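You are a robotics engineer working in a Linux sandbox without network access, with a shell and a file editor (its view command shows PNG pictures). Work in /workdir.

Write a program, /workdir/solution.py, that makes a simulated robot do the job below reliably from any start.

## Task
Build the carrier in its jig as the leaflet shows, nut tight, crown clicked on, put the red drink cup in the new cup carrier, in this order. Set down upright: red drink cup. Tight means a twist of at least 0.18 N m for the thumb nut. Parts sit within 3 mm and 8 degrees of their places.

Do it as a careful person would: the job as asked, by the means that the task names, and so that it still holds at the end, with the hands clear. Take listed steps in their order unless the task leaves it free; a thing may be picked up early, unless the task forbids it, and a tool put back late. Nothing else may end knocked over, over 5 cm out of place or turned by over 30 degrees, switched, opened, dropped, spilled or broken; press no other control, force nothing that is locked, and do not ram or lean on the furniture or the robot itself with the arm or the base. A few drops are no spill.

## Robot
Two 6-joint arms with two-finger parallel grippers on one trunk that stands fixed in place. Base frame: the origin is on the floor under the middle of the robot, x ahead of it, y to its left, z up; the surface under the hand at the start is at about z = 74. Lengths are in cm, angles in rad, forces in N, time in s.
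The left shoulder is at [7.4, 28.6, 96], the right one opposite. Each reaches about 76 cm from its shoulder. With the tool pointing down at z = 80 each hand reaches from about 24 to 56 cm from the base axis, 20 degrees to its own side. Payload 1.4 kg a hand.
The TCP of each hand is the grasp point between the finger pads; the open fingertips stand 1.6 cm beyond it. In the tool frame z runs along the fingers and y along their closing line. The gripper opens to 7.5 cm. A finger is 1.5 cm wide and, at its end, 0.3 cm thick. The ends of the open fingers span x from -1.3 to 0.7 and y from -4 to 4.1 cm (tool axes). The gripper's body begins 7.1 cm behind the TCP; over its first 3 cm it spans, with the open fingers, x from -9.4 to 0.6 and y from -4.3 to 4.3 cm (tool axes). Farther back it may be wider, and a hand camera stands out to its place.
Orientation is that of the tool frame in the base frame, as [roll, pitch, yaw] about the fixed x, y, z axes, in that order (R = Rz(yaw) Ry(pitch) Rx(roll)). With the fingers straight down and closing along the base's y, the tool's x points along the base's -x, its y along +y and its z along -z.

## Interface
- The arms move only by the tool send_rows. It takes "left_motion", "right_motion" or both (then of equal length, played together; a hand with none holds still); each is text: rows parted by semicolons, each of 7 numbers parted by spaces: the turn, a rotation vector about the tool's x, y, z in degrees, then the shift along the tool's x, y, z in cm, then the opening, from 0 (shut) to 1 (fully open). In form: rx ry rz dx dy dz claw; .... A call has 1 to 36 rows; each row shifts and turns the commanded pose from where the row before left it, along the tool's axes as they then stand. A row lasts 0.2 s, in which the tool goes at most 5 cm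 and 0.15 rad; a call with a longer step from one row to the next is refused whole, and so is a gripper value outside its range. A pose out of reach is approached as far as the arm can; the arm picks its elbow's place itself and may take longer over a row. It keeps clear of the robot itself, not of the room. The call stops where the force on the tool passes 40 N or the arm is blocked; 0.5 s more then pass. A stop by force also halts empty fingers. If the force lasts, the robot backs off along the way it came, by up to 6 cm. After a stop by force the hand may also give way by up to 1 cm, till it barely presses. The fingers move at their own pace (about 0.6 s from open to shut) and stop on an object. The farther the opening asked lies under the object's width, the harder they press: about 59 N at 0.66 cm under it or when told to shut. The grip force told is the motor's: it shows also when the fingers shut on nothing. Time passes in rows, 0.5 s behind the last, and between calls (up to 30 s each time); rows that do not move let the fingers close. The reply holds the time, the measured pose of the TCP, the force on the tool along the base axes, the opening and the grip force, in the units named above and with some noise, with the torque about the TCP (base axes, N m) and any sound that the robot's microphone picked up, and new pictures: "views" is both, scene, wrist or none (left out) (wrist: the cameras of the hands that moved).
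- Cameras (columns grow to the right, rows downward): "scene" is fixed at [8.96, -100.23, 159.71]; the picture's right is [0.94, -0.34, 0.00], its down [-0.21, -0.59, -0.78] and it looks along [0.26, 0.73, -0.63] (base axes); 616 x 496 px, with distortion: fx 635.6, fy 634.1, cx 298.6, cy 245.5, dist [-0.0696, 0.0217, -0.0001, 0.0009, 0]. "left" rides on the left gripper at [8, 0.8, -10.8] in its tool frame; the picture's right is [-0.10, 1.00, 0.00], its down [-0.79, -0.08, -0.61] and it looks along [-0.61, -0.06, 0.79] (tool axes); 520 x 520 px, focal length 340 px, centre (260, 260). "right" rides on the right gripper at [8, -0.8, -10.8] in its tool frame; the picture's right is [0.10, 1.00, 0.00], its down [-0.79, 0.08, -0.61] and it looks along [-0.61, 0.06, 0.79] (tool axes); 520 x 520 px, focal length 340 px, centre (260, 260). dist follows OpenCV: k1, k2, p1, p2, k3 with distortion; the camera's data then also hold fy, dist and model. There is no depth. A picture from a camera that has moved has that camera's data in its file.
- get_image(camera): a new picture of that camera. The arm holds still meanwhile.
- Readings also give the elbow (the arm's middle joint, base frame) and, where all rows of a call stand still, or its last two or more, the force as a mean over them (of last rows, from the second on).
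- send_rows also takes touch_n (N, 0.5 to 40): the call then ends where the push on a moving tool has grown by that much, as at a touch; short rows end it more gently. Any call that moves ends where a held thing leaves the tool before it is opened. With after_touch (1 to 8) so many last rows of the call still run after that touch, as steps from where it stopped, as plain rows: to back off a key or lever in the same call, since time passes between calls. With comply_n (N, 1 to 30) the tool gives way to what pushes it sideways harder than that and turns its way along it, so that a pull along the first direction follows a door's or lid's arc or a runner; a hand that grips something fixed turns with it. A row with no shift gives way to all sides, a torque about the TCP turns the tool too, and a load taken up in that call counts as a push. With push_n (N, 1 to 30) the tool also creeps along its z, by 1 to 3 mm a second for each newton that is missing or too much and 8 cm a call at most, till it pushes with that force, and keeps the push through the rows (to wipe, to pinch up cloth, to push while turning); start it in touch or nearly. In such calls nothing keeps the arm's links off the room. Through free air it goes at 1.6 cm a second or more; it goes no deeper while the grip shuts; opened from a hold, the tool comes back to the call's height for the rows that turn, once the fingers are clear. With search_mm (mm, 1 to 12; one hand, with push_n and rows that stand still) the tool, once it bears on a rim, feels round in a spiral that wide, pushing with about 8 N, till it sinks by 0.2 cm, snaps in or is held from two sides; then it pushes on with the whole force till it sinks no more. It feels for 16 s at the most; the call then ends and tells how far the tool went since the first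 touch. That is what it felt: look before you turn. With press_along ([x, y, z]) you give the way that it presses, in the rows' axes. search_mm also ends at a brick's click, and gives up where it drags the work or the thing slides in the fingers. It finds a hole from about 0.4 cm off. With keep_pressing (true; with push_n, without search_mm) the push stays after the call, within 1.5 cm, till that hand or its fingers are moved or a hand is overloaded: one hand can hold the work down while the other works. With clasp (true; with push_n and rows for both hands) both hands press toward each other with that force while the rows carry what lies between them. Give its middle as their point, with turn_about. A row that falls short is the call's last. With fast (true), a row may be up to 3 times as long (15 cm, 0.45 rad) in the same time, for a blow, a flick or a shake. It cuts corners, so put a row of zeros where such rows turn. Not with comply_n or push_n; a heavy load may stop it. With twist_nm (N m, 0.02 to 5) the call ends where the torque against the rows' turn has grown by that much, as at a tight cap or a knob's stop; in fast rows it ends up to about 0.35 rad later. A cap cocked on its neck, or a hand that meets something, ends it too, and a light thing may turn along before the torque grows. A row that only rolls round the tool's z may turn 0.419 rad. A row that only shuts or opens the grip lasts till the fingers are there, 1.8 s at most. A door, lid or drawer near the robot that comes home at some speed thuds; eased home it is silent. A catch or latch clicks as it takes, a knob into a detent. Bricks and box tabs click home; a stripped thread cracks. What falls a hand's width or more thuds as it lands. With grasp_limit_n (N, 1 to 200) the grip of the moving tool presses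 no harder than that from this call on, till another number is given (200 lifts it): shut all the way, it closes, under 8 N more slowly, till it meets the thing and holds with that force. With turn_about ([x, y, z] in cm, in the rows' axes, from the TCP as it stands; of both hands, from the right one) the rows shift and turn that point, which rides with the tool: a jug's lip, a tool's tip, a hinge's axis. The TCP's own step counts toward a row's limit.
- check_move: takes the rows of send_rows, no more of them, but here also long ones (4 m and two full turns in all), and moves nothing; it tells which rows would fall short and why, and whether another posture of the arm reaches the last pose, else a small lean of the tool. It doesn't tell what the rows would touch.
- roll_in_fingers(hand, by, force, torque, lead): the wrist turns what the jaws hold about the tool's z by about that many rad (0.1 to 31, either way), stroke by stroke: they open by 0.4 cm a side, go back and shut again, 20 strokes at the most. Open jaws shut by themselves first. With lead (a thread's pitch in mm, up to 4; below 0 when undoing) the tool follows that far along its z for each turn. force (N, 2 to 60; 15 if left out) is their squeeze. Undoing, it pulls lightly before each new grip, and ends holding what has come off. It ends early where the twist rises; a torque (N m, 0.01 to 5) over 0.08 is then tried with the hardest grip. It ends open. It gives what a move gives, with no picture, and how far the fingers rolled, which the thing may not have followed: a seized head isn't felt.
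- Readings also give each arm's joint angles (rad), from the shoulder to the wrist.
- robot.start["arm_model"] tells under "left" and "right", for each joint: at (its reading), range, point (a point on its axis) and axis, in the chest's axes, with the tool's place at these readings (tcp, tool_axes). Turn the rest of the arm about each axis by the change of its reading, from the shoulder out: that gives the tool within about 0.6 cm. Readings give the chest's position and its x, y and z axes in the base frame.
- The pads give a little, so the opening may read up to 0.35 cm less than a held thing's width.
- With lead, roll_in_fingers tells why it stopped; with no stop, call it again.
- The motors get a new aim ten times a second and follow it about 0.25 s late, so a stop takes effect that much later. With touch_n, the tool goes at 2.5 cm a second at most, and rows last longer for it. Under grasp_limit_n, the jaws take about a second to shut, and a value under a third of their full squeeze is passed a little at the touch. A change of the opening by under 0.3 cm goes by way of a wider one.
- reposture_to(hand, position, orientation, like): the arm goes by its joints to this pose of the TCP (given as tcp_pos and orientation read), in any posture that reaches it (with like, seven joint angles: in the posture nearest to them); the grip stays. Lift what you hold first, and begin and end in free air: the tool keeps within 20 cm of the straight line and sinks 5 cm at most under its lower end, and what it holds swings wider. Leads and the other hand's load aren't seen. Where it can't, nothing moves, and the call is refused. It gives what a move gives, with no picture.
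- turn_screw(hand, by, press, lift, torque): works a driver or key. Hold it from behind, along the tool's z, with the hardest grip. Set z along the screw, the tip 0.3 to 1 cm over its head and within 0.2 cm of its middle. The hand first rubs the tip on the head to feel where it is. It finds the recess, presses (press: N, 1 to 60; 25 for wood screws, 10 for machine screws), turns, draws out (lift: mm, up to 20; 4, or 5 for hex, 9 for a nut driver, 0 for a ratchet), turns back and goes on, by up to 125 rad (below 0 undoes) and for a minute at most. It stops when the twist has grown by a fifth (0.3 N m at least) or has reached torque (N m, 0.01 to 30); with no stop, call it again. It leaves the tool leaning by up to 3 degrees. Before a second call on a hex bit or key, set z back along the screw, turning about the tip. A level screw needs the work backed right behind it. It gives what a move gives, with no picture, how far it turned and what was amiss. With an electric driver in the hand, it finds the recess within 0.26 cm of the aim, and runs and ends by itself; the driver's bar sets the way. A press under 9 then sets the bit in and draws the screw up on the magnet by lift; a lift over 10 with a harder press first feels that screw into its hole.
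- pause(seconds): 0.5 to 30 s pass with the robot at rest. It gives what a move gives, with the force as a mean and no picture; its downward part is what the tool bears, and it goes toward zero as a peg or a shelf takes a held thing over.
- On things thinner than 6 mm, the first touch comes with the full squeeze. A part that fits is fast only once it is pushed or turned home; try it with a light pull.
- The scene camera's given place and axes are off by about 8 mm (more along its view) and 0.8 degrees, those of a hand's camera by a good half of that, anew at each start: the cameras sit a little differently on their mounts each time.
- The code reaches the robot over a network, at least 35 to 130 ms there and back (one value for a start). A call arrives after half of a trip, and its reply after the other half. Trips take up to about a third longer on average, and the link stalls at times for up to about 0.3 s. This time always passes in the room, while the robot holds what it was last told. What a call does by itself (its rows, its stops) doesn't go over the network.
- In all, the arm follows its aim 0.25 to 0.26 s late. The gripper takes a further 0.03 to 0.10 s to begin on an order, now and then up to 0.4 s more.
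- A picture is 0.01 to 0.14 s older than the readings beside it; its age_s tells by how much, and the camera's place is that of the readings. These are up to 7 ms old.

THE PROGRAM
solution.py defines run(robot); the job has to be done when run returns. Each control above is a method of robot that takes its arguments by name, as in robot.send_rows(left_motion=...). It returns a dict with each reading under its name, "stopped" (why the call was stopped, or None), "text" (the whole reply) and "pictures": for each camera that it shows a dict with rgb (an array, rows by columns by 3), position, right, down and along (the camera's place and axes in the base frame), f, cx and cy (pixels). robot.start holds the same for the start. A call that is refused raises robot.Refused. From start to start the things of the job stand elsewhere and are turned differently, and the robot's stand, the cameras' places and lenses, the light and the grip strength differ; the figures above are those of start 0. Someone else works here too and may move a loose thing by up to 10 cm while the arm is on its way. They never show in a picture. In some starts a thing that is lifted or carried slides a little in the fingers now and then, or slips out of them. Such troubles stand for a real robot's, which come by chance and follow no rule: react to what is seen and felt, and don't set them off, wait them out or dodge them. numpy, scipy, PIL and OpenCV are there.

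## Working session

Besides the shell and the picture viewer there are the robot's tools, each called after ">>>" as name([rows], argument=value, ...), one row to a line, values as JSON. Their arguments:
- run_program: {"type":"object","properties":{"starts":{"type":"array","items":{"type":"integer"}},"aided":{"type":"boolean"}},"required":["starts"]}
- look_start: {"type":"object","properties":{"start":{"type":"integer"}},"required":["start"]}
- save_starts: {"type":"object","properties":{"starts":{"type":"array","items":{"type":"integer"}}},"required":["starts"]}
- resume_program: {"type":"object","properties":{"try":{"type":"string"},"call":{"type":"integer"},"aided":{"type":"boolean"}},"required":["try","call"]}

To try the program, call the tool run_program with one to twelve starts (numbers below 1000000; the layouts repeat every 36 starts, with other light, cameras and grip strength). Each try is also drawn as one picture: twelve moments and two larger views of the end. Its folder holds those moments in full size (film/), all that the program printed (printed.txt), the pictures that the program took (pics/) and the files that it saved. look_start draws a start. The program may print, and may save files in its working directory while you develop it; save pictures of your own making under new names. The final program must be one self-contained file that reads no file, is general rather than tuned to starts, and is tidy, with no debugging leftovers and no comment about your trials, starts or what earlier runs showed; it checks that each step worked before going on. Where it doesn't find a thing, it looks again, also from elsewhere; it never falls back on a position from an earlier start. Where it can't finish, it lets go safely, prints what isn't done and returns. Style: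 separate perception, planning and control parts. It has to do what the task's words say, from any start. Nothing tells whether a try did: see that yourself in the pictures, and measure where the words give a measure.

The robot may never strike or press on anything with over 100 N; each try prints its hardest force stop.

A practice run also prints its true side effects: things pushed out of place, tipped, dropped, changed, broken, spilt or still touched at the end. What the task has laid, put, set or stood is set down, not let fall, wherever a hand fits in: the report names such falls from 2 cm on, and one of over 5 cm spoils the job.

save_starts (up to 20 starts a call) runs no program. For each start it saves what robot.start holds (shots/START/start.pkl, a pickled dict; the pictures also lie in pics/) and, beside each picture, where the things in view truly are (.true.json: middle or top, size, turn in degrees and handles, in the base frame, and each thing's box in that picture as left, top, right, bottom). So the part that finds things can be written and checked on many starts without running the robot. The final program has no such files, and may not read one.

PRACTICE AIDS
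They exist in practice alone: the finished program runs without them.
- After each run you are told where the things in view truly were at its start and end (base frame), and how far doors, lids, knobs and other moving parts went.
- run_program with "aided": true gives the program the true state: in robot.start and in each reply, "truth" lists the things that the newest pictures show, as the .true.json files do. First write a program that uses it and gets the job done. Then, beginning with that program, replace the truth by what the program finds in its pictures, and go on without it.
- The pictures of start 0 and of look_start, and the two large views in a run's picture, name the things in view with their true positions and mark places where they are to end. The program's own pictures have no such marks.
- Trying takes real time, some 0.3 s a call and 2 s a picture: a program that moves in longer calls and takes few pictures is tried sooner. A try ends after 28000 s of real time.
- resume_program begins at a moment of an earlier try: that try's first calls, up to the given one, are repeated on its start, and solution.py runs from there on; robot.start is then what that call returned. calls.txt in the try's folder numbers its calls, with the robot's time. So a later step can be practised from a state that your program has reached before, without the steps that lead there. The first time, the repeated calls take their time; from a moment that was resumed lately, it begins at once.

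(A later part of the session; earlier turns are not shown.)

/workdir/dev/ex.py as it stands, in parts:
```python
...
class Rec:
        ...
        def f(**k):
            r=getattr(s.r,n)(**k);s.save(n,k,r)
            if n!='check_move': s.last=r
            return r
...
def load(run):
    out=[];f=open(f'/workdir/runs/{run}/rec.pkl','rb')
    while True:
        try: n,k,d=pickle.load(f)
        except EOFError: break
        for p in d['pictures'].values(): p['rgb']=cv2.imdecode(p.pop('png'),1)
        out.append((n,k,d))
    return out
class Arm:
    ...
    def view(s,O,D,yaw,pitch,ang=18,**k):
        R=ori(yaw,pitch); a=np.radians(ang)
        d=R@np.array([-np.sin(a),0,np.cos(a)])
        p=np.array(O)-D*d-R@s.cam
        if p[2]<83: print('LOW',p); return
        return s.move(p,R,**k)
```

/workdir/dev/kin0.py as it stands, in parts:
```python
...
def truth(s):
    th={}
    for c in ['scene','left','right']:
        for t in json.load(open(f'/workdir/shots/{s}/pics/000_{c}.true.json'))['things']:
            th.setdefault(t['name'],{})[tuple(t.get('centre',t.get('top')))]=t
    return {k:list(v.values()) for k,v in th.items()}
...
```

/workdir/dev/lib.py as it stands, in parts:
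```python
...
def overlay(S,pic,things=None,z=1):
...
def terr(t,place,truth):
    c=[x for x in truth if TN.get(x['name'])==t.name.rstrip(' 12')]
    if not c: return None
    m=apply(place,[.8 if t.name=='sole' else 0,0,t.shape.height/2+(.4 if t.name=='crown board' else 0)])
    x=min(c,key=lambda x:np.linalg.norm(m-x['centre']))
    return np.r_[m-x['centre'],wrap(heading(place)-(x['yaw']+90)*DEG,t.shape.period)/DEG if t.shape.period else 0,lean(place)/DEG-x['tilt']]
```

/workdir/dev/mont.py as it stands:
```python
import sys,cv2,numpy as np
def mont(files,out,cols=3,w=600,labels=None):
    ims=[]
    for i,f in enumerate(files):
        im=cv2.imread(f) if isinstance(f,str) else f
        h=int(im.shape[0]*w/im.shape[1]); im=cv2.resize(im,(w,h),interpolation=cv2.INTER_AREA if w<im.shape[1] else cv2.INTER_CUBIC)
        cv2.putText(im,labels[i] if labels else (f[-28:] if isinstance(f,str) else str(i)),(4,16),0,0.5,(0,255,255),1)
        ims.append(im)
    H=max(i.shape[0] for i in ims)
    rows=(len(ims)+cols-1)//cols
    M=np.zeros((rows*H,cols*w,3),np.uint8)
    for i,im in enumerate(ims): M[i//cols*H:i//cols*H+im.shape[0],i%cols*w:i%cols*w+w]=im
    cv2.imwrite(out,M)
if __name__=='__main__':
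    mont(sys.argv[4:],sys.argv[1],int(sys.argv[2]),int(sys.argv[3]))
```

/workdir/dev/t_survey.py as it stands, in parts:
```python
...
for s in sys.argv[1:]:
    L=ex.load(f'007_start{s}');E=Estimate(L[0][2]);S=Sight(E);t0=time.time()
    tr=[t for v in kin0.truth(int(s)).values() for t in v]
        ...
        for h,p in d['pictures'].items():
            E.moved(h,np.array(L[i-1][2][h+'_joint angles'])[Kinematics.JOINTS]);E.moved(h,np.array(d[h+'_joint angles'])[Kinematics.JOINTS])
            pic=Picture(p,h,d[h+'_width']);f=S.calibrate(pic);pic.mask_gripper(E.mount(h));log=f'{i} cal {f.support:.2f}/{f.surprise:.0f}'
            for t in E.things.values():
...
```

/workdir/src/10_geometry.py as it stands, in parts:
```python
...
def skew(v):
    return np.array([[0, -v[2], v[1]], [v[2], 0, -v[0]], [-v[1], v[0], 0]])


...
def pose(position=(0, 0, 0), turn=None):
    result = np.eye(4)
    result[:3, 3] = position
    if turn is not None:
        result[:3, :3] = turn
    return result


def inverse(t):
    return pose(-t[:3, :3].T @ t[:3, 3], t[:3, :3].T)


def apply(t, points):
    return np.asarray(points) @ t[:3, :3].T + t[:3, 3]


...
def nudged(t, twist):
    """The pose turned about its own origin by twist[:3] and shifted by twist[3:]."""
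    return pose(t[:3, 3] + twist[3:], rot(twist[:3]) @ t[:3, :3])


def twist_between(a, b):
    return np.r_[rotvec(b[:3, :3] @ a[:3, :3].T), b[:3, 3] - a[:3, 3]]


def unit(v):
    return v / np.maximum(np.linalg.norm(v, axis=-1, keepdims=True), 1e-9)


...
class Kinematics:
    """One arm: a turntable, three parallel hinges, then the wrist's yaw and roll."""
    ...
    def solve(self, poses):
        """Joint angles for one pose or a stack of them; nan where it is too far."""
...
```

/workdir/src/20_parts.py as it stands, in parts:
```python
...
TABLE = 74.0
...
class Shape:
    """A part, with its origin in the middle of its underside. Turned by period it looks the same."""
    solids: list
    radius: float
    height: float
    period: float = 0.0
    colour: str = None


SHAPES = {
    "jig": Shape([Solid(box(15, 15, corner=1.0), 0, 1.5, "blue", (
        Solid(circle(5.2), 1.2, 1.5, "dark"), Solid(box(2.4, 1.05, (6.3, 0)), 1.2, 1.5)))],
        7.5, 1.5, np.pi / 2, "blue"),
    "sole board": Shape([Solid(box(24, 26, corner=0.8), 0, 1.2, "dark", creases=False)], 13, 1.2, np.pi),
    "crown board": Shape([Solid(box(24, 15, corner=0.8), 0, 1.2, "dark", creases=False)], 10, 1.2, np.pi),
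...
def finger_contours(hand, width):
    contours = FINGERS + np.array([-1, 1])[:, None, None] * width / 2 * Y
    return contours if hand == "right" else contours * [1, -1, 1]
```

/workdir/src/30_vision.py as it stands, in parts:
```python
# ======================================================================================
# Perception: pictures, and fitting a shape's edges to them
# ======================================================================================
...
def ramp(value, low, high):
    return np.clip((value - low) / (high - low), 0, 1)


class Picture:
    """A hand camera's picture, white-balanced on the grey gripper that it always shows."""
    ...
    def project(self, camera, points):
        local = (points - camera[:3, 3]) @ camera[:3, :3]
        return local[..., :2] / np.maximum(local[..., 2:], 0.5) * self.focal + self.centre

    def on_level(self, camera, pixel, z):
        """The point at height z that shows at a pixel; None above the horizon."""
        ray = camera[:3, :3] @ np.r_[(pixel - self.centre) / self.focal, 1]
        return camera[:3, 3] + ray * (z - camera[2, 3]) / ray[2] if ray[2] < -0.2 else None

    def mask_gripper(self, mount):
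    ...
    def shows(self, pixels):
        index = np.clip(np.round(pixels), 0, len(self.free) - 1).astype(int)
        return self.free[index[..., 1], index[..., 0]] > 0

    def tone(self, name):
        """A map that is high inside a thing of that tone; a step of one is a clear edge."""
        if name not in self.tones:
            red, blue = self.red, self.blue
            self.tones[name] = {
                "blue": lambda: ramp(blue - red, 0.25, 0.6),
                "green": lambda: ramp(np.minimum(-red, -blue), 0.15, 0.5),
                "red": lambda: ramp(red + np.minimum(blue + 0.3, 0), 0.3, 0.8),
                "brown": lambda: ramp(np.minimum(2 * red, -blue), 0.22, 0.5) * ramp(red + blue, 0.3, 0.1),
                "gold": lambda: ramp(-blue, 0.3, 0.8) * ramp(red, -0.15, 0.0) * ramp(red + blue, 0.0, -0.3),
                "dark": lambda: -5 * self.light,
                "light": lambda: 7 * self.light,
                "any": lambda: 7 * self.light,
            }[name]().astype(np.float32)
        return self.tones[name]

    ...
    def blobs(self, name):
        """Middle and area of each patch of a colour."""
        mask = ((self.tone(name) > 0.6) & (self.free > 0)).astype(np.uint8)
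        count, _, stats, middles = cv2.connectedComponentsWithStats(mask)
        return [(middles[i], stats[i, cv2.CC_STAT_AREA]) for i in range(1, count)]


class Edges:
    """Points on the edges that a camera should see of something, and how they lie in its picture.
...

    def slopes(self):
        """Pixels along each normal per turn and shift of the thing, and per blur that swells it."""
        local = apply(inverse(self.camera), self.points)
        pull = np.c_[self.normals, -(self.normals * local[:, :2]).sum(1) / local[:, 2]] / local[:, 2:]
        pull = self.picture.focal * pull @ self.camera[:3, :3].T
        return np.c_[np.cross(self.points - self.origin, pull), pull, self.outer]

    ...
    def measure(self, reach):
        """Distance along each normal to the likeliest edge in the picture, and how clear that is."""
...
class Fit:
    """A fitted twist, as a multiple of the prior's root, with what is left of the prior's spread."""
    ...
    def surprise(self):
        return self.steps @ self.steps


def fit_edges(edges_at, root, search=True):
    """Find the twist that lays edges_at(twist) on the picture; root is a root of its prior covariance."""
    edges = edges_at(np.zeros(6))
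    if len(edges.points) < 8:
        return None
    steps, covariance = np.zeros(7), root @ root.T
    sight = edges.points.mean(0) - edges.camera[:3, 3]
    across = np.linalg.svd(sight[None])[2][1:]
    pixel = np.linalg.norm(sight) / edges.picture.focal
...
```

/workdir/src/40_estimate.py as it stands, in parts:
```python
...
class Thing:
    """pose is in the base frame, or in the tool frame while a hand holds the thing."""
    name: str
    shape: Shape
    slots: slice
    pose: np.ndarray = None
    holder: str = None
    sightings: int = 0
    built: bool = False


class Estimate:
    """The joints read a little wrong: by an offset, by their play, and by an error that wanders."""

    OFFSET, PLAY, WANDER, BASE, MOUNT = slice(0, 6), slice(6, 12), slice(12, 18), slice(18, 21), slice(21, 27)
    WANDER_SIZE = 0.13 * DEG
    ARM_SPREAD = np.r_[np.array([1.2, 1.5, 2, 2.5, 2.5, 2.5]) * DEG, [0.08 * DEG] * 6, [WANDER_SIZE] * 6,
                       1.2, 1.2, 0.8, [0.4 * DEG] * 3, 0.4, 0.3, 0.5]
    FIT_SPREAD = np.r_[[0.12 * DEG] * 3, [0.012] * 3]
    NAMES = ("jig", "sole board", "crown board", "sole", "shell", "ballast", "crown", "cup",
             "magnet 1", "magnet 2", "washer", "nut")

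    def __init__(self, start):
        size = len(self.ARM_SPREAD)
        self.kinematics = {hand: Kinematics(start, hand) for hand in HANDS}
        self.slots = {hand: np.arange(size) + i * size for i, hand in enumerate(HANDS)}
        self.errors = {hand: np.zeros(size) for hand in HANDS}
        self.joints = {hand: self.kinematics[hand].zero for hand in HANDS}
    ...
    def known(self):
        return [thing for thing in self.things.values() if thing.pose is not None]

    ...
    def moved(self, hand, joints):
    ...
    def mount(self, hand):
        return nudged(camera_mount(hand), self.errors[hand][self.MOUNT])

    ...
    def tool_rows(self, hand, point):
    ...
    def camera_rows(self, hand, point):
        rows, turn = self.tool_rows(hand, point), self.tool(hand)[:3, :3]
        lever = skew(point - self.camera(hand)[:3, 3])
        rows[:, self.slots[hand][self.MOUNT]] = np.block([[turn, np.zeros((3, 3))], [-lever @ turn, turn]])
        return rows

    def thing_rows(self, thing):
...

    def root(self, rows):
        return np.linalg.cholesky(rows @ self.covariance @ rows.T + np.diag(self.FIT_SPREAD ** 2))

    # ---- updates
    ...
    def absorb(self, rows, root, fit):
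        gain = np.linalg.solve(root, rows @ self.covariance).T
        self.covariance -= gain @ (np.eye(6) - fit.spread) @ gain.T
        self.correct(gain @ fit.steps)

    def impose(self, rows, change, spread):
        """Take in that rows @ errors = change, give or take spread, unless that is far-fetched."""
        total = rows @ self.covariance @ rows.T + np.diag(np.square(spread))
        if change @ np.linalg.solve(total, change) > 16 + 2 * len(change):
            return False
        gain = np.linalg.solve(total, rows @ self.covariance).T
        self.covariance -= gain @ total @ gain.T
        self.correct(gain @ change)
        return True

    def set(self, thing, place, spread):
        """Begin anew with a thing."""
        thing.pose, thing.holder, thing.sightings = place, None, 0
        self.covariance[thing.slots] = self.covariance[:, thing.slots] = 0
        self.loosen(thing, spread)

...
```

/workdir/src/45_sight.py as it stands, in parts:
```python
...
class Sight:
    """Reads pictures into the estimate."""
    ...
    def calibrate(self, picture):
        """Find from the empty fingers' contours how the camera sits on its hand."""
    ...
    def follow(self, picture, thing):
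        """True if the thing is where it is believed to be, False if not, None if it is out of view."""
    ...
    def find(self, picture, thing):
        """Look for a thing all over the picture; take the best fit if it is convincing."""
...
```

View /workdir/dev/m1.png

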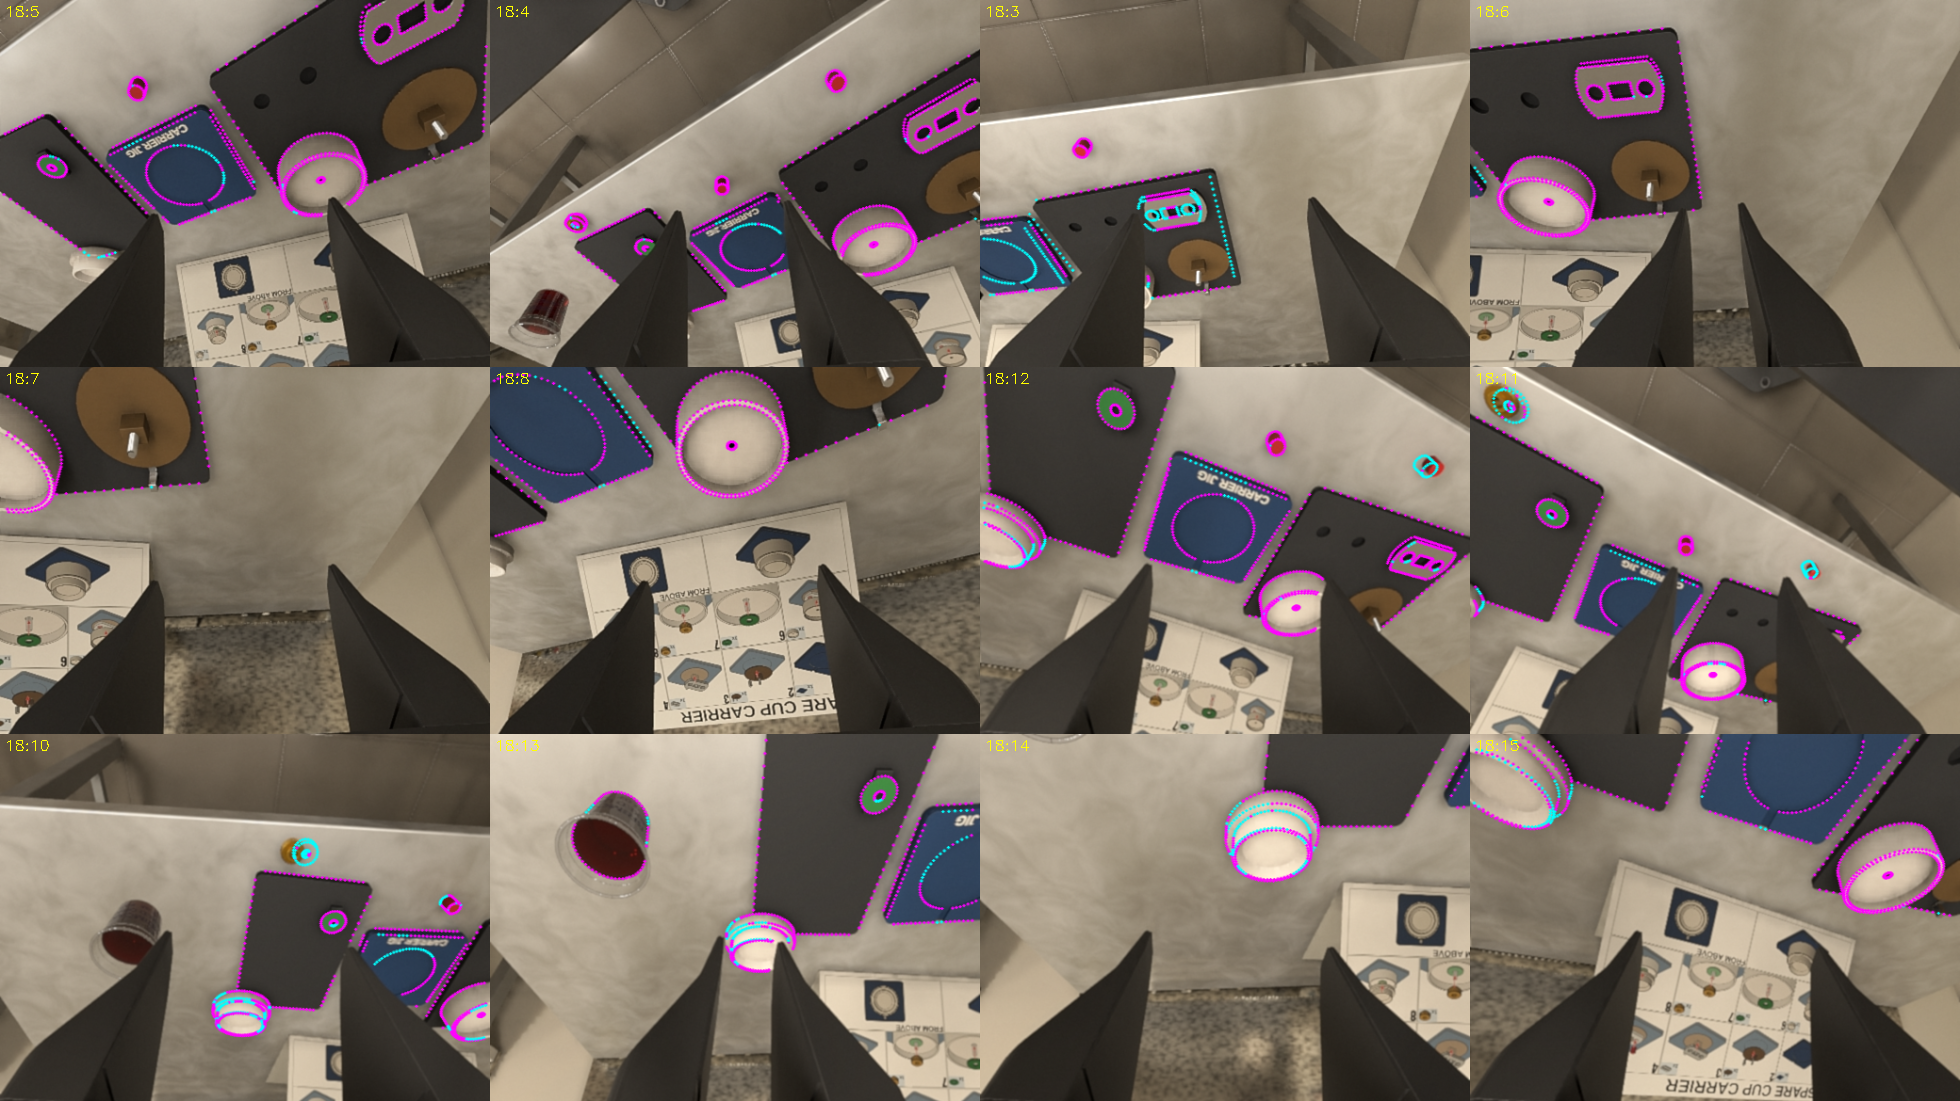

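```bash
cd /workdir/dev; cat > t_stat.py <<'E'
from lib import *
for s in sys.argv[1:]:
    L=ex.load(f'007_start{s}');E=Estimate(L[0][2]);S=Sight(E)
    m0=S.match
    def m(p,t,slack=None):
        r=m0(p,t,slack);f=r[2];LOG.append(f'{t.name[:2]+t.name[-2:]}:'+(f'{f.support:.2f}/{f.surprise:.0f}' if f else 'x'));return r
    S.match=m
    for i in (5,4,3,6,7,8,12,11,10,13,14,15):
        d=L[i][2];LOG=[]
        for h,p in d['pictures'].items():
            E.moved(h,np.array(L[i-1][2][h+'_joint angles'])[Kinematics.JOINTS]);E.moved(h,np.array(d[h+'_joint angles'])[Kinematics.JOINTS])
            pic=Picture(p,h,d[h+'_width']);f=S.calibrate(pic);pic.mask_gripper(E.mount(h))
            for t in E.things.values():
                if t.pose is not None: S.follow(pic,t)
                else: S.find(pic,t)
            print(i,*LOG)
E
python3 t_stat.py 18 26
python3 - <<'E'
from lib import *
# chroma clusters of saturated pixels after white balance
for s in (3,4,9,18,25,26,30,33):
    L=ex.load(f'007_start{s}');tr=kin0.truth(s);out=''
    for i in (6,12):
        d=L[i][2];h=list(d['pictures'])[0];pic=Picture(d['pictures'][h],h,7.5)
        r,b,l=pic.red[:300],pic.blue[:300],pic.light[:300]
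        for n,m in dict(tab=(l>np.median(l[:150]))&(abs(r)<.2)&(abs(b)<.3),sole=(r>.15)&(r<.5)&(b<-.25)&(b>-.9),red=r>.6,green=(r<-.2)&(b<-.2),blue=b-r>.4,gold=(b<-.8)&(r>0)&(r<.5)).items():
            m=cv2.erode(m.astype(np.uint8),np.ones((3,3),np.uint8))>0
            if m.sum()>15 and (i==6)==(n in('sole','red')) or n=='tab': out+=f' {n}({np.median(r[m]):.2f},{np.median(b[m]):.2f})'
    print(s,out)
E
```

```text
5 jiig:0.90/0 sord:0.86/0 crrd:0.90/0 shll:0.98/0 bast:0.96/0 ma 1:1.00/3 waer:0.95/0
4 jiig:0.89/1 sord:0.97/0 crrd:1.00/0 shll:1.00/0 bast:0.97/1 ma 1:1.00/1 ma 2:1.00/2 waer:1.00/4 nuut:0.91/0
3 jiig:0.63/4 sord:0.48/5 bast:0.51/6 ma 2:0.99/16
6 sord:0.98/9 shll:1.00/1 bast:0.96/0
7 sord:0.96/1 shll:1.00/1
8 jiig:0.75/1 sord:0.92/2 crrd:1.00/4 shll:1.00/0
12 jiig:0.94/1 sord:0.98/11 crrd:0.83/2 shll:0.99/1 bast:0.96/1 crwn:0.74/0 ma 1:0.99/4 ma 2:0.00/0 waer:1.00/7
11 jiig:0.92/4 sord:0.96/2 crrd:1.00/2 shll:0.97/1 ma 1:0.99/1 ma 2:0.40/25 waer:0.93/2 nuut:0.19/2
10 jiig:0.86/12 sord:0.98/2 crrd:0.99/5 shll:0.87/4 crwn:0.68/11 ma 1:0.99/1 waer:0.92/3 nuut:0.13/4
13 jiig:0.87/0 crrd:0.99/1 crwn:0.73/1 cuup:0.92/2 waer:0.96/0
14 crrd:1.00/7 crwn:0.70/3
15 jiig:0.97/2 sord:0.94/1 crrd:0.98/0 shll:1.00/1 crwn:0.67/1
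5 jiig:0.90/0 sord:0.89/0 crrd:0.93/0 shll:1.00/0 bast:1.00/0 ma 1:1.00/2 ma 2:0.67/1 waer:0.99/1
4 jiig:0.87/1 sord:1.00/1 crrd:0.88/0 shll:0.99/0 crwn:0.50/1 ma 1:1.00/1
3 jiig:0.79/4 sord:0.99/3 shll:0.98/2 bast:0.97/2 crwn:0.09/0 ma 1:0.99/0
6 jiig:0.64/7 sord:1.00/1 shll:1.00/0 bast:0.98/0
7 sord:1.00/2 shll:1.00/0 bast:1.00/1
8 jiig:0.79/0 sord:1.00/1 crrd:1.00/0 shll:1.00/0 crwn:0.10/0
12 jiig:0.98/1 sord:1.00/7 crrd:1.00/1 shll:1.00/0 bast:0.84/0 crwn:0.32/1 ma 1:1.00/3 waer:1.00/24
11 jiig:1.00/0 sord:0.98/1 crrd:1.00/4 shll:0.95/0 bast:1.00/1 crwn:0.28/1 ma 1:0.99/1 waer:1.00/1
10 jiig:1.00/4 sord:1.00/2 crrd:1.00/1 shll:0.92/2 crwn:0.20/1 ma 1:0.99/0 waer:1.00/1
13 jiig:0.96/1 crrd:1.00/1 crwn:0.18/2 ma 2:0.09/6 waer:1.00/0 nuut:0.99/0
14 crrd:1.00/1 ma 2:0.03/0 nuut:0.93/7
15 jiig:0.98/1 sord:0.97/1 crrd:1.00/0 shll:0.98/0 crwn:0.17/9
3  tab(-0.00,-0.00) sole(0.21,-0.35) tab(-0.01,-0.01) green(-0.62,-0.50) blue(-0.33,0.38)
4  tab(-0.00,-0.00) sole(0.21,-0.37) red(1.26,0.00) tab(0.00,-0.00) green(-0.68,-0.54) blue(-0.36,0.38) gold(0.27,-1.02)
9  tab(0.00,-0.02) sole(0.22,-0.39) tab(-0.01,0.02) green(-0.69,-0.52) blue(-0.35,0.40) gold(0.27,-1.10)
18  tab(-0.00,-0.01) sole(0.21,-0.36) tab(-0.01,0.00) green(-0.71,-0.55) blue(-0.34,0.38)
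25  tab(0.01,-0.02) sole(0.22,-0.37) tab(0.00,-0.01) green(-0.69,-0.54) blue(-0.34,0.38)
26  tab(0.00,0.00) sole(0.22,-0.37) red(1.19,-0.00) tab(0.01,-0.01) green(-0.71,-0.57) blue(-0.34,0.37)
30  tab(-0.01,0.02) sole(0.21,-0.35) red(1.20,0.01) tab(-0.03,0.03) green(-0.71,-0.53) blue(-0.36,0.40) gold(0.25,-1.07)
33  tab(-0.03,0.02) sole(0.22,-0.37) red(1.07,-0.01) tab(-0.01,-0.00) green(-0.68,-0.54) blue(-0.35,0.39) gold(0.26,-1.08)
```

```bash
cd /workdir; python3 - <<'E'
import re
def sub(f,a,b):
    s=open(f).read(); assert s.count(a)==1,(f,a,s.count(a)); open(f,'w').write(s.replace(a,b))
f='src/30_vision.py'
sub(f,'''ramp(np.minimum(2 * red, -blue), 0.22, 0.5) * ramp(red + blue, 0.3, 0.1)''','''ramp(np.minimum(2 * red, -blue), 0.08, 0.27) * ramp(red - blue, 1.0, 0.8)''')
sub(f,'''ramp(-blue, 0.3, 0.8) * ramp(red, -0.15, 0.0) * ramp(red + blue, 0.0, -0.3)''','''ramp(-blue, 0.3, 0.75) * ramp(red, -0.15, 0.0) * ramp(red + blue, -0.1, -0.4)''')
sub(f,'''    def slopes(self):''','''    def join(self, others, origin):
        for name in ("points", "pixels", "normals", "tones", "weights", "outer"):
            setattr(self, name, np.concatenate([getattr(edges, name) for edges in [self, *others]]))
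        self.origin = origin
        return self

    def slopes(self):''')
s=open(f).read()
i=s.index('def fit_edges')
s=s[:i]+'''def fit_edges(edges_at, root):
    """Find the twist that lays edges_at(twist) on the picture; root is a root of its prior covariance."""
    edges = edges_at(np.zeros(6))
    if len(edges.points) < 8:
        return None
    sight = edges.points.mean(0) - edges.camera[:3, 3]
    across = np.linalg.svd(sight[None])[2][1:]
    pixel = np.linalg.norm(sight) / edges.picture.focal
    pull = across @ np.c_[-skew(edges.points.mean(0) - edges.origin), np.eye(3)] @ root
    spread = pull @ pull.T + (0.3 * pixel) ** 2 * np.eye(2)
    gain = pull.T @ np.linalg.inv(spread)
    slopes = edges.slopes()[:, :6] @ root
    reach = np.clip(2.5 + 2 * np.sqrt((slopes @ (np.eye(6) - gain @ pull) * slopes).sum(1).mean()), 3, 14)
    extent, starts = min(3.5 * np.sqrt(np.linalg.eigvalsh(spread)[-1]), 3.0), [np.zeros(2)]
    if extent > 3 * pixel:
        line = np.linspace(-extent, extent, min(int(extent / pixel) * 2 + 1, 41))
        grid = np.array(np.meshgrid(line, line)).reshape(2, -1).T
        score, starts = edges.scan(grid @ across) - 0.008 * (grid @ np.linalg.inv(spread) * grid).sum(1), []
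        floor = score.max() - 0.25
        while len(starts) < 3 and score.max() > floor:
            starts.append(grid[score.argmax()])
            score[np.linalg.norm(grid - starts[-1], axis=1) < 4.5 * pixel] = -9
    best = None
    for start in starts:
        fit = refine(edges_at, root, np.r_[gain @ start, 0], reach)
        if fit and (best is None or fit.merit > best.merit):
            best = fit
        if best and best.support > 0.88:
            break
    return best


def refine(edges_at, root, steps, reach):
    """Gauss-Newton with a narrowing search. The seventh step is how much blur swells the thing."""
    scale = np.block([[root, np.zeros((6, 1))], [np.zeros((1, 6)), 0.25]])
    while True:
        edges = edges_at(root @ steps[:6])
        if len(edges.points) < 8:
            return None
        offsets, clear = edges.measure(reach)
        slopes = edges.slopes() @ scale
        wanted = offsets + slopes[:, :6] @ steps[:6]
        trust = edges.weights * clear * min(1, 60 / len(offsets)) / max(0.4, reach / 8) ** 2
        for width in (reach, reach / 2, reach / 3):
            weights = trust / (1 + ((wanted - slopes @ steps) / width) ** 2) ** 2
            information = np.eye(7) + slopes.T @ (slopes * weights[:, None])
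            steps = np.linalg.solve(information, slopes.T @ (weights * wanted))
        if reach < 2.3:
            break
        reach = max(0.7 * reach, 2.0)
    fits = (abs(wanted - slopes @ steps) < 1.1) * ramp(clear, 0.1, 0.5)
    weights = edges.weights ** 2
    return Fit(steps[:6], np.linalg.inv(information)[:6, :6], root @ steps[:6],
               fits @ weights / weights.sum(), edges.share)
'''
s=s.replace('''        return self.steps @ self.steps
''','''        return self.steps @ self.steps

    @property
    def merit(self):
        return self.support + 0.2 * self.share - 0.005 * self.surprise
''')
open(f,'w').write(s)
f='src/40_estimate.py'
sub(f,'''    FIT_SPREAD = np.r_[[0.12 * DEG] * 3, [0.012] * 3]
''','')
sub(f,'''    def root(self, rows):
        return np.linalg.cholesky(rows @ self.covariance @ rows.T + np.diag(self.FIT_SPREAD ** 2))
''','''    def doubt(self, rows):
        return rows @ self.covariance @ rows.T
''')
sub(f,"total = rows @ self.covariance @ rows.T + np.diag","total = self.doubt(rows) + np.diag")
E
cat > src/45_sight.py <<'E'


# ======================================================================================
# Perception: following known things and finding the others
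# ======================================================================================

class Sight:
    """Reads pictures into the estimate."""

    SUPPORT = {"crown": 0.55, "cup": 0.55, "nut": 0.55, "jig": 0.58}

    def __init__(self, estimate):
        self.estimate = estimate
        self.mirages = []

    def read(self, picture, empty=False):
        """Follow all known things. Tells for each whether it is at its place; None if it is out of view."""
        if empty:
            self.calibrate(picture)
        picture.mask_gripper(self.estimate.mount(picture.hand))
        self.align(picture)
        seen = {thing: self.follow(picture, thing) for thing in self.estimate.known()}
        for thing, there in seen.items():
            if there is not None:
                thing.misses = 0 if there else thing.misses + 1
        return seen

    def edges(self, picture, thing, place):
        estimate = self.estimate
        camera = estimate.camera(picture.hand)
        eye = apply(inverse(place), camera[:3, 3])
        contours = [contour for solid in thing.shape.solids for contour in solid.contours(eye)]
        blockers, ray = [(thing.shape, place)], unit(camera[:3, 3] - place[:3, 3])
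        for other in estimate.known():
            where = estimate.place(other)
            apart = np.linalg.norm(np.cross(where[:3, 3] - place[:3, 3], ray))
            if other is not thing and not other.shape.flat and \
                    apart < 1.4 * (thing.shape.radius + other.shape.radius) + other.shape.height:
                blockers.append((other.shape, where))
        return Edges(picture, camera, contours, place, blockers)

    def in_view(self, picture, thing):
        place = self.estimate.place(thing)
        local = apply(inverse(self.estimate.camera(picture.hand)), place[:3, 3])
        return (abs(local[:2]).max() < 0.8 * local[2] + 1.5 * thing.shape.radius and np.linalg.norm(local) < 62
                and self.edges(picture, thing, place).share > 0.2)

    def floor(self, picture, point, radius):
        """The covariance of what one fit gets wrong however many edges it has."""
        sight = point - self.estimate.camera(picture.hand)[:3, 3]
        pixel = np.linalg.norm(sight) / picture.focal
        floor = np.diag([(0.6 * pixel / radius) ** 2] * 3 + [(0.2 * pixel) ** 2] * 3)
        floor[3:, 3:] += np.outer(sight, sight) * (0.2 * pixel / radius) ** 2
        return floor

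    def calibrate(self, picture):
        """Find from the empty fingers' contours how the camera sits on its hand."""
        estimate, hand, contours = self.estimate, picture.hand, []
        for finger in finger_contours(hand, picture.width):
            middle = finger[[1, 2, 5]].mean(0)
            for a, b, count in zip(finger, finger[1:], (12, 10, 2, 4, 8, 8)):
                points = a + (np.arange(count)[:, None] + 0.5) / count * (b - a)
                out = (a + b) / 2 - middle if count < 5 else np.sign(middle[1]) * (1 if a[0] > 0 else -1) * Y
                contours.append((points, np.tile(b - a, (count, 1)), np.tile(out, (count, 1)), "dark", 1.0))
        tool, camera = estimate.tool(hand), estimate.camera(hand)
        rows = estimate.tool_rows(hand, tool[:3, 3]) - estimate.camera_rows(hand, tool[:3, 3])
        root = np.linalg.cholesky(estimate.doubt(rows) + self.floor(picture, tool[:3, 3], 4.0))
        fit = fit_edges(lambda twist: Edges(picture, camera, contours, nudged(tool, twist), masked=False), root)
        if fit and fit.support > 0.6 and fit.surprise < 30:
            estimate.absorb(rows, root, fit)

    def align(self, picture):
        """Set the camera roughly right on all large things at once, so that none is mistaken alone."""
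        estimate = self.estimate
        things = [thing for thing in estimate.known() if thing.shape.radius > 4 and not thing.holder
                  and not thing.misses and self.in_view(picture, thing)]
        if len(things) < 2:
            return
        origin = np.mean([thing.pose[:3, 3] for thing in things], 0)
        rows = -estimate.camera_rows(picture.hand, origin)
        for thing in things:
            carry = np.eye(6)
            carry[3:, :3] = -skew(origin - thing.pose[:3, 3])
            own = carry @ estimate.thing_rows(thing)
            if thing is things[0]:
                rows = rows + own * (np.arange(6) > 1)[:, None] * (np.arange(6) < 5)[:, None]

        def edges_at(twist):
            move = nudged(pose(origin), twist) @ pose(-origin)
            first, *others = [self.edges(picture, thing, move @ thing.pose) for thing in things]
            return first.join(others, origin + twist[3:])

        fit = fit_edges(edges_at, np.linalg.cholesky(2 * estimate.doubt(rows) + self.floor(picture, origin, 5.0)))
        if fit and fit.support > 0.5:
            estimate.impose(rows, fit.twist, [0.4 * DEG] * 3 + [0.12] * 3, wary=False)

    def match(self, picture, thing):
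        estimate = self.estimate
        place = estimate.place(thing)
        rows = estimate.thing_rows(thing) - estimate.camera_rows(picture.hand, place[:3, 3])
        root = np.linalg.cholesky(estimate.doubt(rows) + self.floor(picture, place[:3, 3], thing.shape.radius))
        return rows, root, fit_edges(lambda twist: self.edges(picture, thing, nudged(place, twist)), root)

    def convincing(self, thing, fit):
        return fit is not None and fit.support > self.SUPPORT.get(thing.name, 0.65) and fit.surprise < 28

    def follow(self, picture, thing):
        if not self.in_view(picture, thing):
            return None
        rows, root, fit = self.match(picture, thing)
        if fit is None or fit.share < 0.2:
            return None
        if self.convincing(thing, fit):
            self.estimate.absorb(rows, root, fit)
            thing.sightings += 1
            return True
        return False if fit.share > 0.45 else None

    # ---- finding

    def spots(self, picture, thing):
        """Places (x, y, heading) where the thing may show."""
        camera, shape = self.estimate.camera(picture.hand), thing.shape
        if not shape.colour:
            return self.scan(picture, thing)
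        spots = []
        for middle, area in picture.blobs(shape.colour):
            point = picture.on_level(camera, middle, TABLE + 0.6 + shape.height * (0.6 if thing.name == "cup" else 0.3))
            if point is not None and np.linalg.norm(point - camera[:3, 3]) < 52 + shape.radius:
                size = np.sqrt(area / np.pi) * apply(inverse(camera), point)[2] / picture.focal / shape.radius
                if (0.35 if shape.radius > 3 else 0.55) < size < 1.9 and area > 25:
                    spots.append((abs(np.log(size)), (point[0], point[1], 0.0)))
        return [spot for _, spot in sorted(spots)[:5]]

    def scan(self, picture, thing):
        """Slide the thing's edges over all of the table that the picture shows."""
        shape, camera, found = thing.shape, self.estimate.camera(picture.hand), []
        step, tile = (0.6, 12.0) if shape.flat else (0.35, 7.0)
        line = np.arange(-tile / 2, tile / 2, step)
        shifts = np.array(np.meshgrid(line, line, 0)).reshape(3, -1).T
        turns = np.arange(-shape.period / 2, shape.period / 2, 0.9 / shape.radius) if shape.period else [0]
        for x, y in itertools.product(np.arange(22, 76, tile), np.arange(-60, 64, tile)):
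            middle = np.array([x, y, TABLE + (0 if shape.flat else 0.8)])
            if np.linalg.norm(middle - camera[:3, 3]) > 54 or not picture.shows(picture.project(camera, middle + shifts[::7])).any():
                continue
            for turn in turns:
                place = pose(middle, rot(turn * Z))
                eye = apply(inverse(place), camera[:3, 3])
                contours = [contour for solid in shape.solids for contour in solid.contours(eye)]
                edges = Edges(picture, camera, contours, place, masked=False)
                if edges.share > 0.4:
                    score = edges.scan(shifts, 48) * edges.share ** 0.5
                    found.append((score.max(), (*(middle + shifts[score.argmax()])[:2], turn)))
        spots = []
        for score, spot in sorted(found, reverse=True):
            if score > 0.25 and len(spots) < 4 and not self.taken(thing, pose((*spot[:2], TABLE))) and \
                    all(np.hypot(spot[0] - other[0], spot[1] - other[1]) > 1.5 for other in spots):
                spots.append(spot)
        return spots

    def guesses(self, thing, spot):
        """Poses in which a thing may rest at a spot, each with its spread."""
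        x, y, turn = spot
        name, shape = thing.name.rstrip(" 12"), thing.shape
        z, rise = (0, 0.03) if shape.flat else {"cup": (0.1, 0.4), "washer": (1.6, 0.7)}.get(name, (0.7, 0.6))
        tilt = (0.1 if shape.flat else {"cup": 1, "crown": 6}.get(name, 2)) * DEG
        sideways = 0.2 * shape.radius if shape.colour else 0.4
        spread = np.array([tilt, tilt, 8 * DEG if shape.period else 1e-3, sideways, sideways, rise])
        headings = {"sole": np.arange(-180, 180, 20) * DEG, "jig": np.array([0, -25, 25]) * DEG}.get(name, [turn])
        return [(pose((x, y, TABLE + z), rot(angle * Z)), spread) for angle in headings]

    def find(self, picture, thing):
        """Look for a thing all over the picture; take the best fit if it is convincing."""
        estimate, hand, best = self.estimate, picture.hand, None
        for spot in self.spots(picture, thing):
            for place, spread in self.guesses(thing, spot):
                if self.taken(thing, place):
                    continue
                sight, slide = place[:3, 3] - estimate.camera(hand)[:3, 3], np.eye(6)
                slide[3:, 3:] = np.outer(sight / sight[2], Z)
                doubt = estimate.doubt(estimate.camera_rows(hand, place[:3, 3])) + np.diag(spread ** 2)
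                doubt = slide @ doubt @ slide.T + np.diag(spread ** 2 * [0, 0, 0, 1, 1, 0])
                fit = fit_edges(lambda twist: self.edges(picture, thing, nudged(place, twist)), np.linalg.cholesky(doubt))
                if self.convincing(thing, fit) and fit.share > 0.5 and (best is None or fit.merit > best[0].merit):
                    best = fit, place, spread
        if best is None:
            return False
        fit, place, spread = best
        estimate.set(thing, nudged(place, fit.twist), [0.5, 0.5, 0.5, 8, 8, 8])
        rows = estimate.thing_rows(thing) - estimate.camera_rows(hand, thing.pose[:3, 3])
        estimate.impose(rows, np.zeros(6), [0.1 / thing.shape.radius ** 0.5] * 3 + [0.3, 0.3, 0.3 + 0.5 / thing.shape.radius])
        resting = [0, 1, 5]
        estimate.impose(estimate.thing_rows(thing)[resting], twist_between(thing.pose, place)[resting], spread[resting])
        if self.follow(picture, thing):
            return True
        thing.pose = None
        return False

    def taken(self, thing, place):
        """Whether a place is off the table, holds another thing, or has fooled the eye before."""
        if not (14 < place[0, 3] < 78 and abs(place[1, 3]) < 68):
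            return True
        if any(name == thing.name and gap(place, where) < 2.5 for name, where in self.mirages):
            return True
        return any(other is not thing and not other.holder and other.shape.flat == thing.shape.flat
                   and gap(place, other.pose) < 0.75 * (other.shape.radius + thing.shape.radius) + 0.3
                   for other in self.estimate.known())
E
python3 - <<'E'
def sub(f,a,b):
    s=open(f).read(); assert s.count(a)==1,(f,a,s.count(a)); open(f,'w').write(s.replace(a,b))
sub('/workdir/src/45_sight.py','''        origin = np.mean([thing.pose[:3, 3] for thing in things], 0)
        rows = -estimate.camera_rows(picture.hand, origin)
        for thing in things:
            carry = np.eye(6)
            carry[3:, :3] = -skew(origin - thing.pose[:3, 3])
            own = carry @ estimate.thing_rows(thing)
            if thing is things[0]:
                rows = rows + own * (np.arange(6) > 1)[:, None] * (np.arange(6) < 5)[:, None]
''','''        origin = things[0].pose[:3, 3]
        rows = estimate.thing_rows(things[0]) - estimate.camera_rows(picture.hand, origin)
        if not things[0].shape.period:
            rows[2] = estimate.thing_rows(estimate["jig"])[2] - estimate.camera_rows(picture.hand, origin)[2]
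''')
sub('/workdir/src/40_estimate.py','def impose(self, rows, change, spread):','def impose(self, rows, change, spread, wary=True):')
sub('/workdir/src/40_estimate.py','if change @ np.linalg.solve(total','if wary and change @ np.linalg.solve(total')
sub('/workdir/src/40_estimate.py','    built: bool = False','    misses: int = 0\n    built: bool = False')
sub('/workdir/src/40_estimate.py','thing.pose, thing.holder, thing.sightings = place, None, 0','thing.pose, thing.holder, thing.sightings, thing.misses = place, None, 0, 0')
sub('/workdir/src/20_parts.py','''    colour: str = None

''','''    colour: str = None

    @property
    def flat(self):
        """The jig and the boards, on which other things lie."""
        return self.radius > 7

''')
E
cat > /workdir/dev/t_survey.py <<'E'
from lib import *
ims=[];lab=[];V=len(sys.argv)<=2
for s in sys.argv[1:]:
    L=ex.load(f'007_start{s}');E=Estimate(L[0][2]);S=Sight(E);t0=time.time()
    tr=[t for v in kin0.truth(int(s)).values() for t in v];log=''
    for i in (5,4,3,6,7,8,12,11,10,13,14,15):
        d=L[i][2]
        for h,p in d['pictures'].items():
            E.moved(h,np.array(L[i-1][2][h+'_joint angles'])[Kinematics.JOINTS]);E.moved(h,np.array(d[h+'_joint angles'])[Kinematics.JOINTS])
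            pic=Picture(p,h,d[h+'_width']);log+=f' [{i}]'
            for t,r in S.read(pic,True).items():
                if r is False: log+=f' -{t.name}'
                if t.misses>t.sightings-1: t.pose=None
            for t in E.things.values():
                if t.pose is None and S.find(pic,t): log+=f' +{t.name}'
            if V: ims.append(overlay(S,pic)[:390]);lab.append(f'{s}:{i}')
    print('START',s,'time',round(time.time()-t0,1),log)
    e0=terr(E['jig'],E['jig'].pose,tr)*[1,1,0,0,0];print('   shift',e0[:2],end=' ')
    for t in E.things.values():
        if t.pose is None: print('MISSING',t.name,end=' ');continue
        e=terr(t,t.pose,tr)-e0
        if V or abs(e[:2]).max()>.45 or abs(e[2])>.2 or abs(e[3:]).max()>2.5: print(t.name,t.sightings,e,end=' ')
    print()
if ims: mont(ims,'/workdir/dev/m1.png',4,490,lab)
E
cd /workdir/dev; (python3 t_survey.py 3 4 9 18 > /tmp/a.txt &  python3 t_survey.py 25 26 30 33 > /tmp/b.txt; wait); cat /tmp/a.txt /tmp/b.txt
```

```text
START 3 time 9.2  [5] +jig +crown board +shell +crown +washer [4] +nut [3] +sole board +sole +ballast +magnet 1 +magnet 2 [6] [7] [8] [12] [11] [10] +cup [13] [14] [15]
   shift [-0.24  0.18] cup 2 [-0.13 -0.13  0.26  0.    1.31] magnet 1 1 [-0.18  0.12  0.4   0.    0.28] nut 2 [-0.04  0.15  0.51  0.    2.24] 
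START 4 time 13.6  [5] +jig +shell +crown +magnet 1 +washer [4] +magnet 2 +nut [3] +sole board +sole +ballast [6] [7] [8] +crown board [12] [11] [10] [13] [14] +cup [15]
   shift [0.18 0.06] cup 2 [-0.15 -0.1   0.21  0.    0.26] magnet 2 5 [-0.16  0.15  0.54  0.    4.2 ] 
START 9 time 12.1  [5] +jig +crown board +shell +magnet 1 +washer [4] +magnet 2 [3] +sole board +sole +ballast [6] -jig -sole +sole [7] [8] [12] +nut [11] [10] +crown [13] [14] +cup [15]
   shift [-0.49 -0.28] ballast 2 [ 0.29  0.23 -0.3  -0.11  2.94] crown 2 [-0.17 -0.12  0.66  0.   11.28] 
START 18 time 13.8  [5] +jig +sole +shell +ballast +magnet 1 +washer [4] +crown board +magnet 2 +nut [3] -crown board +sole board [6] [7] [8] [12] +crown board +crown [11] [10] [13] +cup [14] [15]
   shift [0.82 0.39] cup 1 [-0.12 -0.15  0.34  0.    0.83] magnet 2 4 [-0.21  0.12  0.25  0.    1.16] washer 6 [-0.05 -0.13  0.11  0.    2.5 ] nut 3 [  -0.11   -0.16   -0.45    0.   -179.22] 
START 25 time 11.3  [5] +jig +crown board +shell +magnet 1 +washer [4] +ballast +magnet 2 [3] +sole board +sole [6] [7] [8] [12] +crown [11] [10] +nut [13] +cup [14] [15]
   shift [ 0.44 -0.1 ] sole 3 [0.07 0.15 0.24 0.75 0.45] cup 1 [-0.51  0.1   0.5   0.    0.58] nut 2 [-0.44 -0.12  0.38  0.    1.  ] 
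START 26 time 10.2  [5] +jig +sole board +sole +shell +magnet 1 [4] +crown board [3] +ballast +magnet 2 [6] [7] [8] [12] +washer [11] [10] -crown board +crown [13] +nut [14] [15]
   shift [0.23 0.1 ] crown board 2 [-31.53   0.07  -0.01  24.34   0.06] sole 5 [ -1.34   0.69  -0.14 167.73   0.57] crown 2 [ 0.01 -0.24  0.27  0.    2.56] MISSING cup nut 2 [-0.62  0.26  1.08  0.    1.3 ] 
START 30 time 11.0  [5] +jig +crown board +washer [4] +magnet 1 [3] +sole board +ballast +magnet 2 [6] +sole +shell [7] [8] +crown [12] [11] +cup +nut [10] [13] [14] [15]
   shift [-0.35 -0.48] sole 2 [ 0.5   0.25 -0.05 -0.98  0.37] cup 3 [-0.51 -0.05  0.19  0.    0.69] washer 8 [-0.14 -0.12  0.04  0.    2.56] nut 3 [ -0.64  -0.25  -0.08   0.   -89.18] 
START 33 time 12.9  [5] +jig +crown board +crown +magnet 1 +magnet 2 +washer +nut [4] [3] [6] +sole board +sole +shell +ballast [7] [8] [12] +cup [11] [10] [13] [14] [15]
   shift [ 0.01 -0.07] sole 2 [  -1.65    0.29   -0.06 -174.73    0.51] cup 5 [-0.09 -0.1   0.39  0.    0.89] 
```

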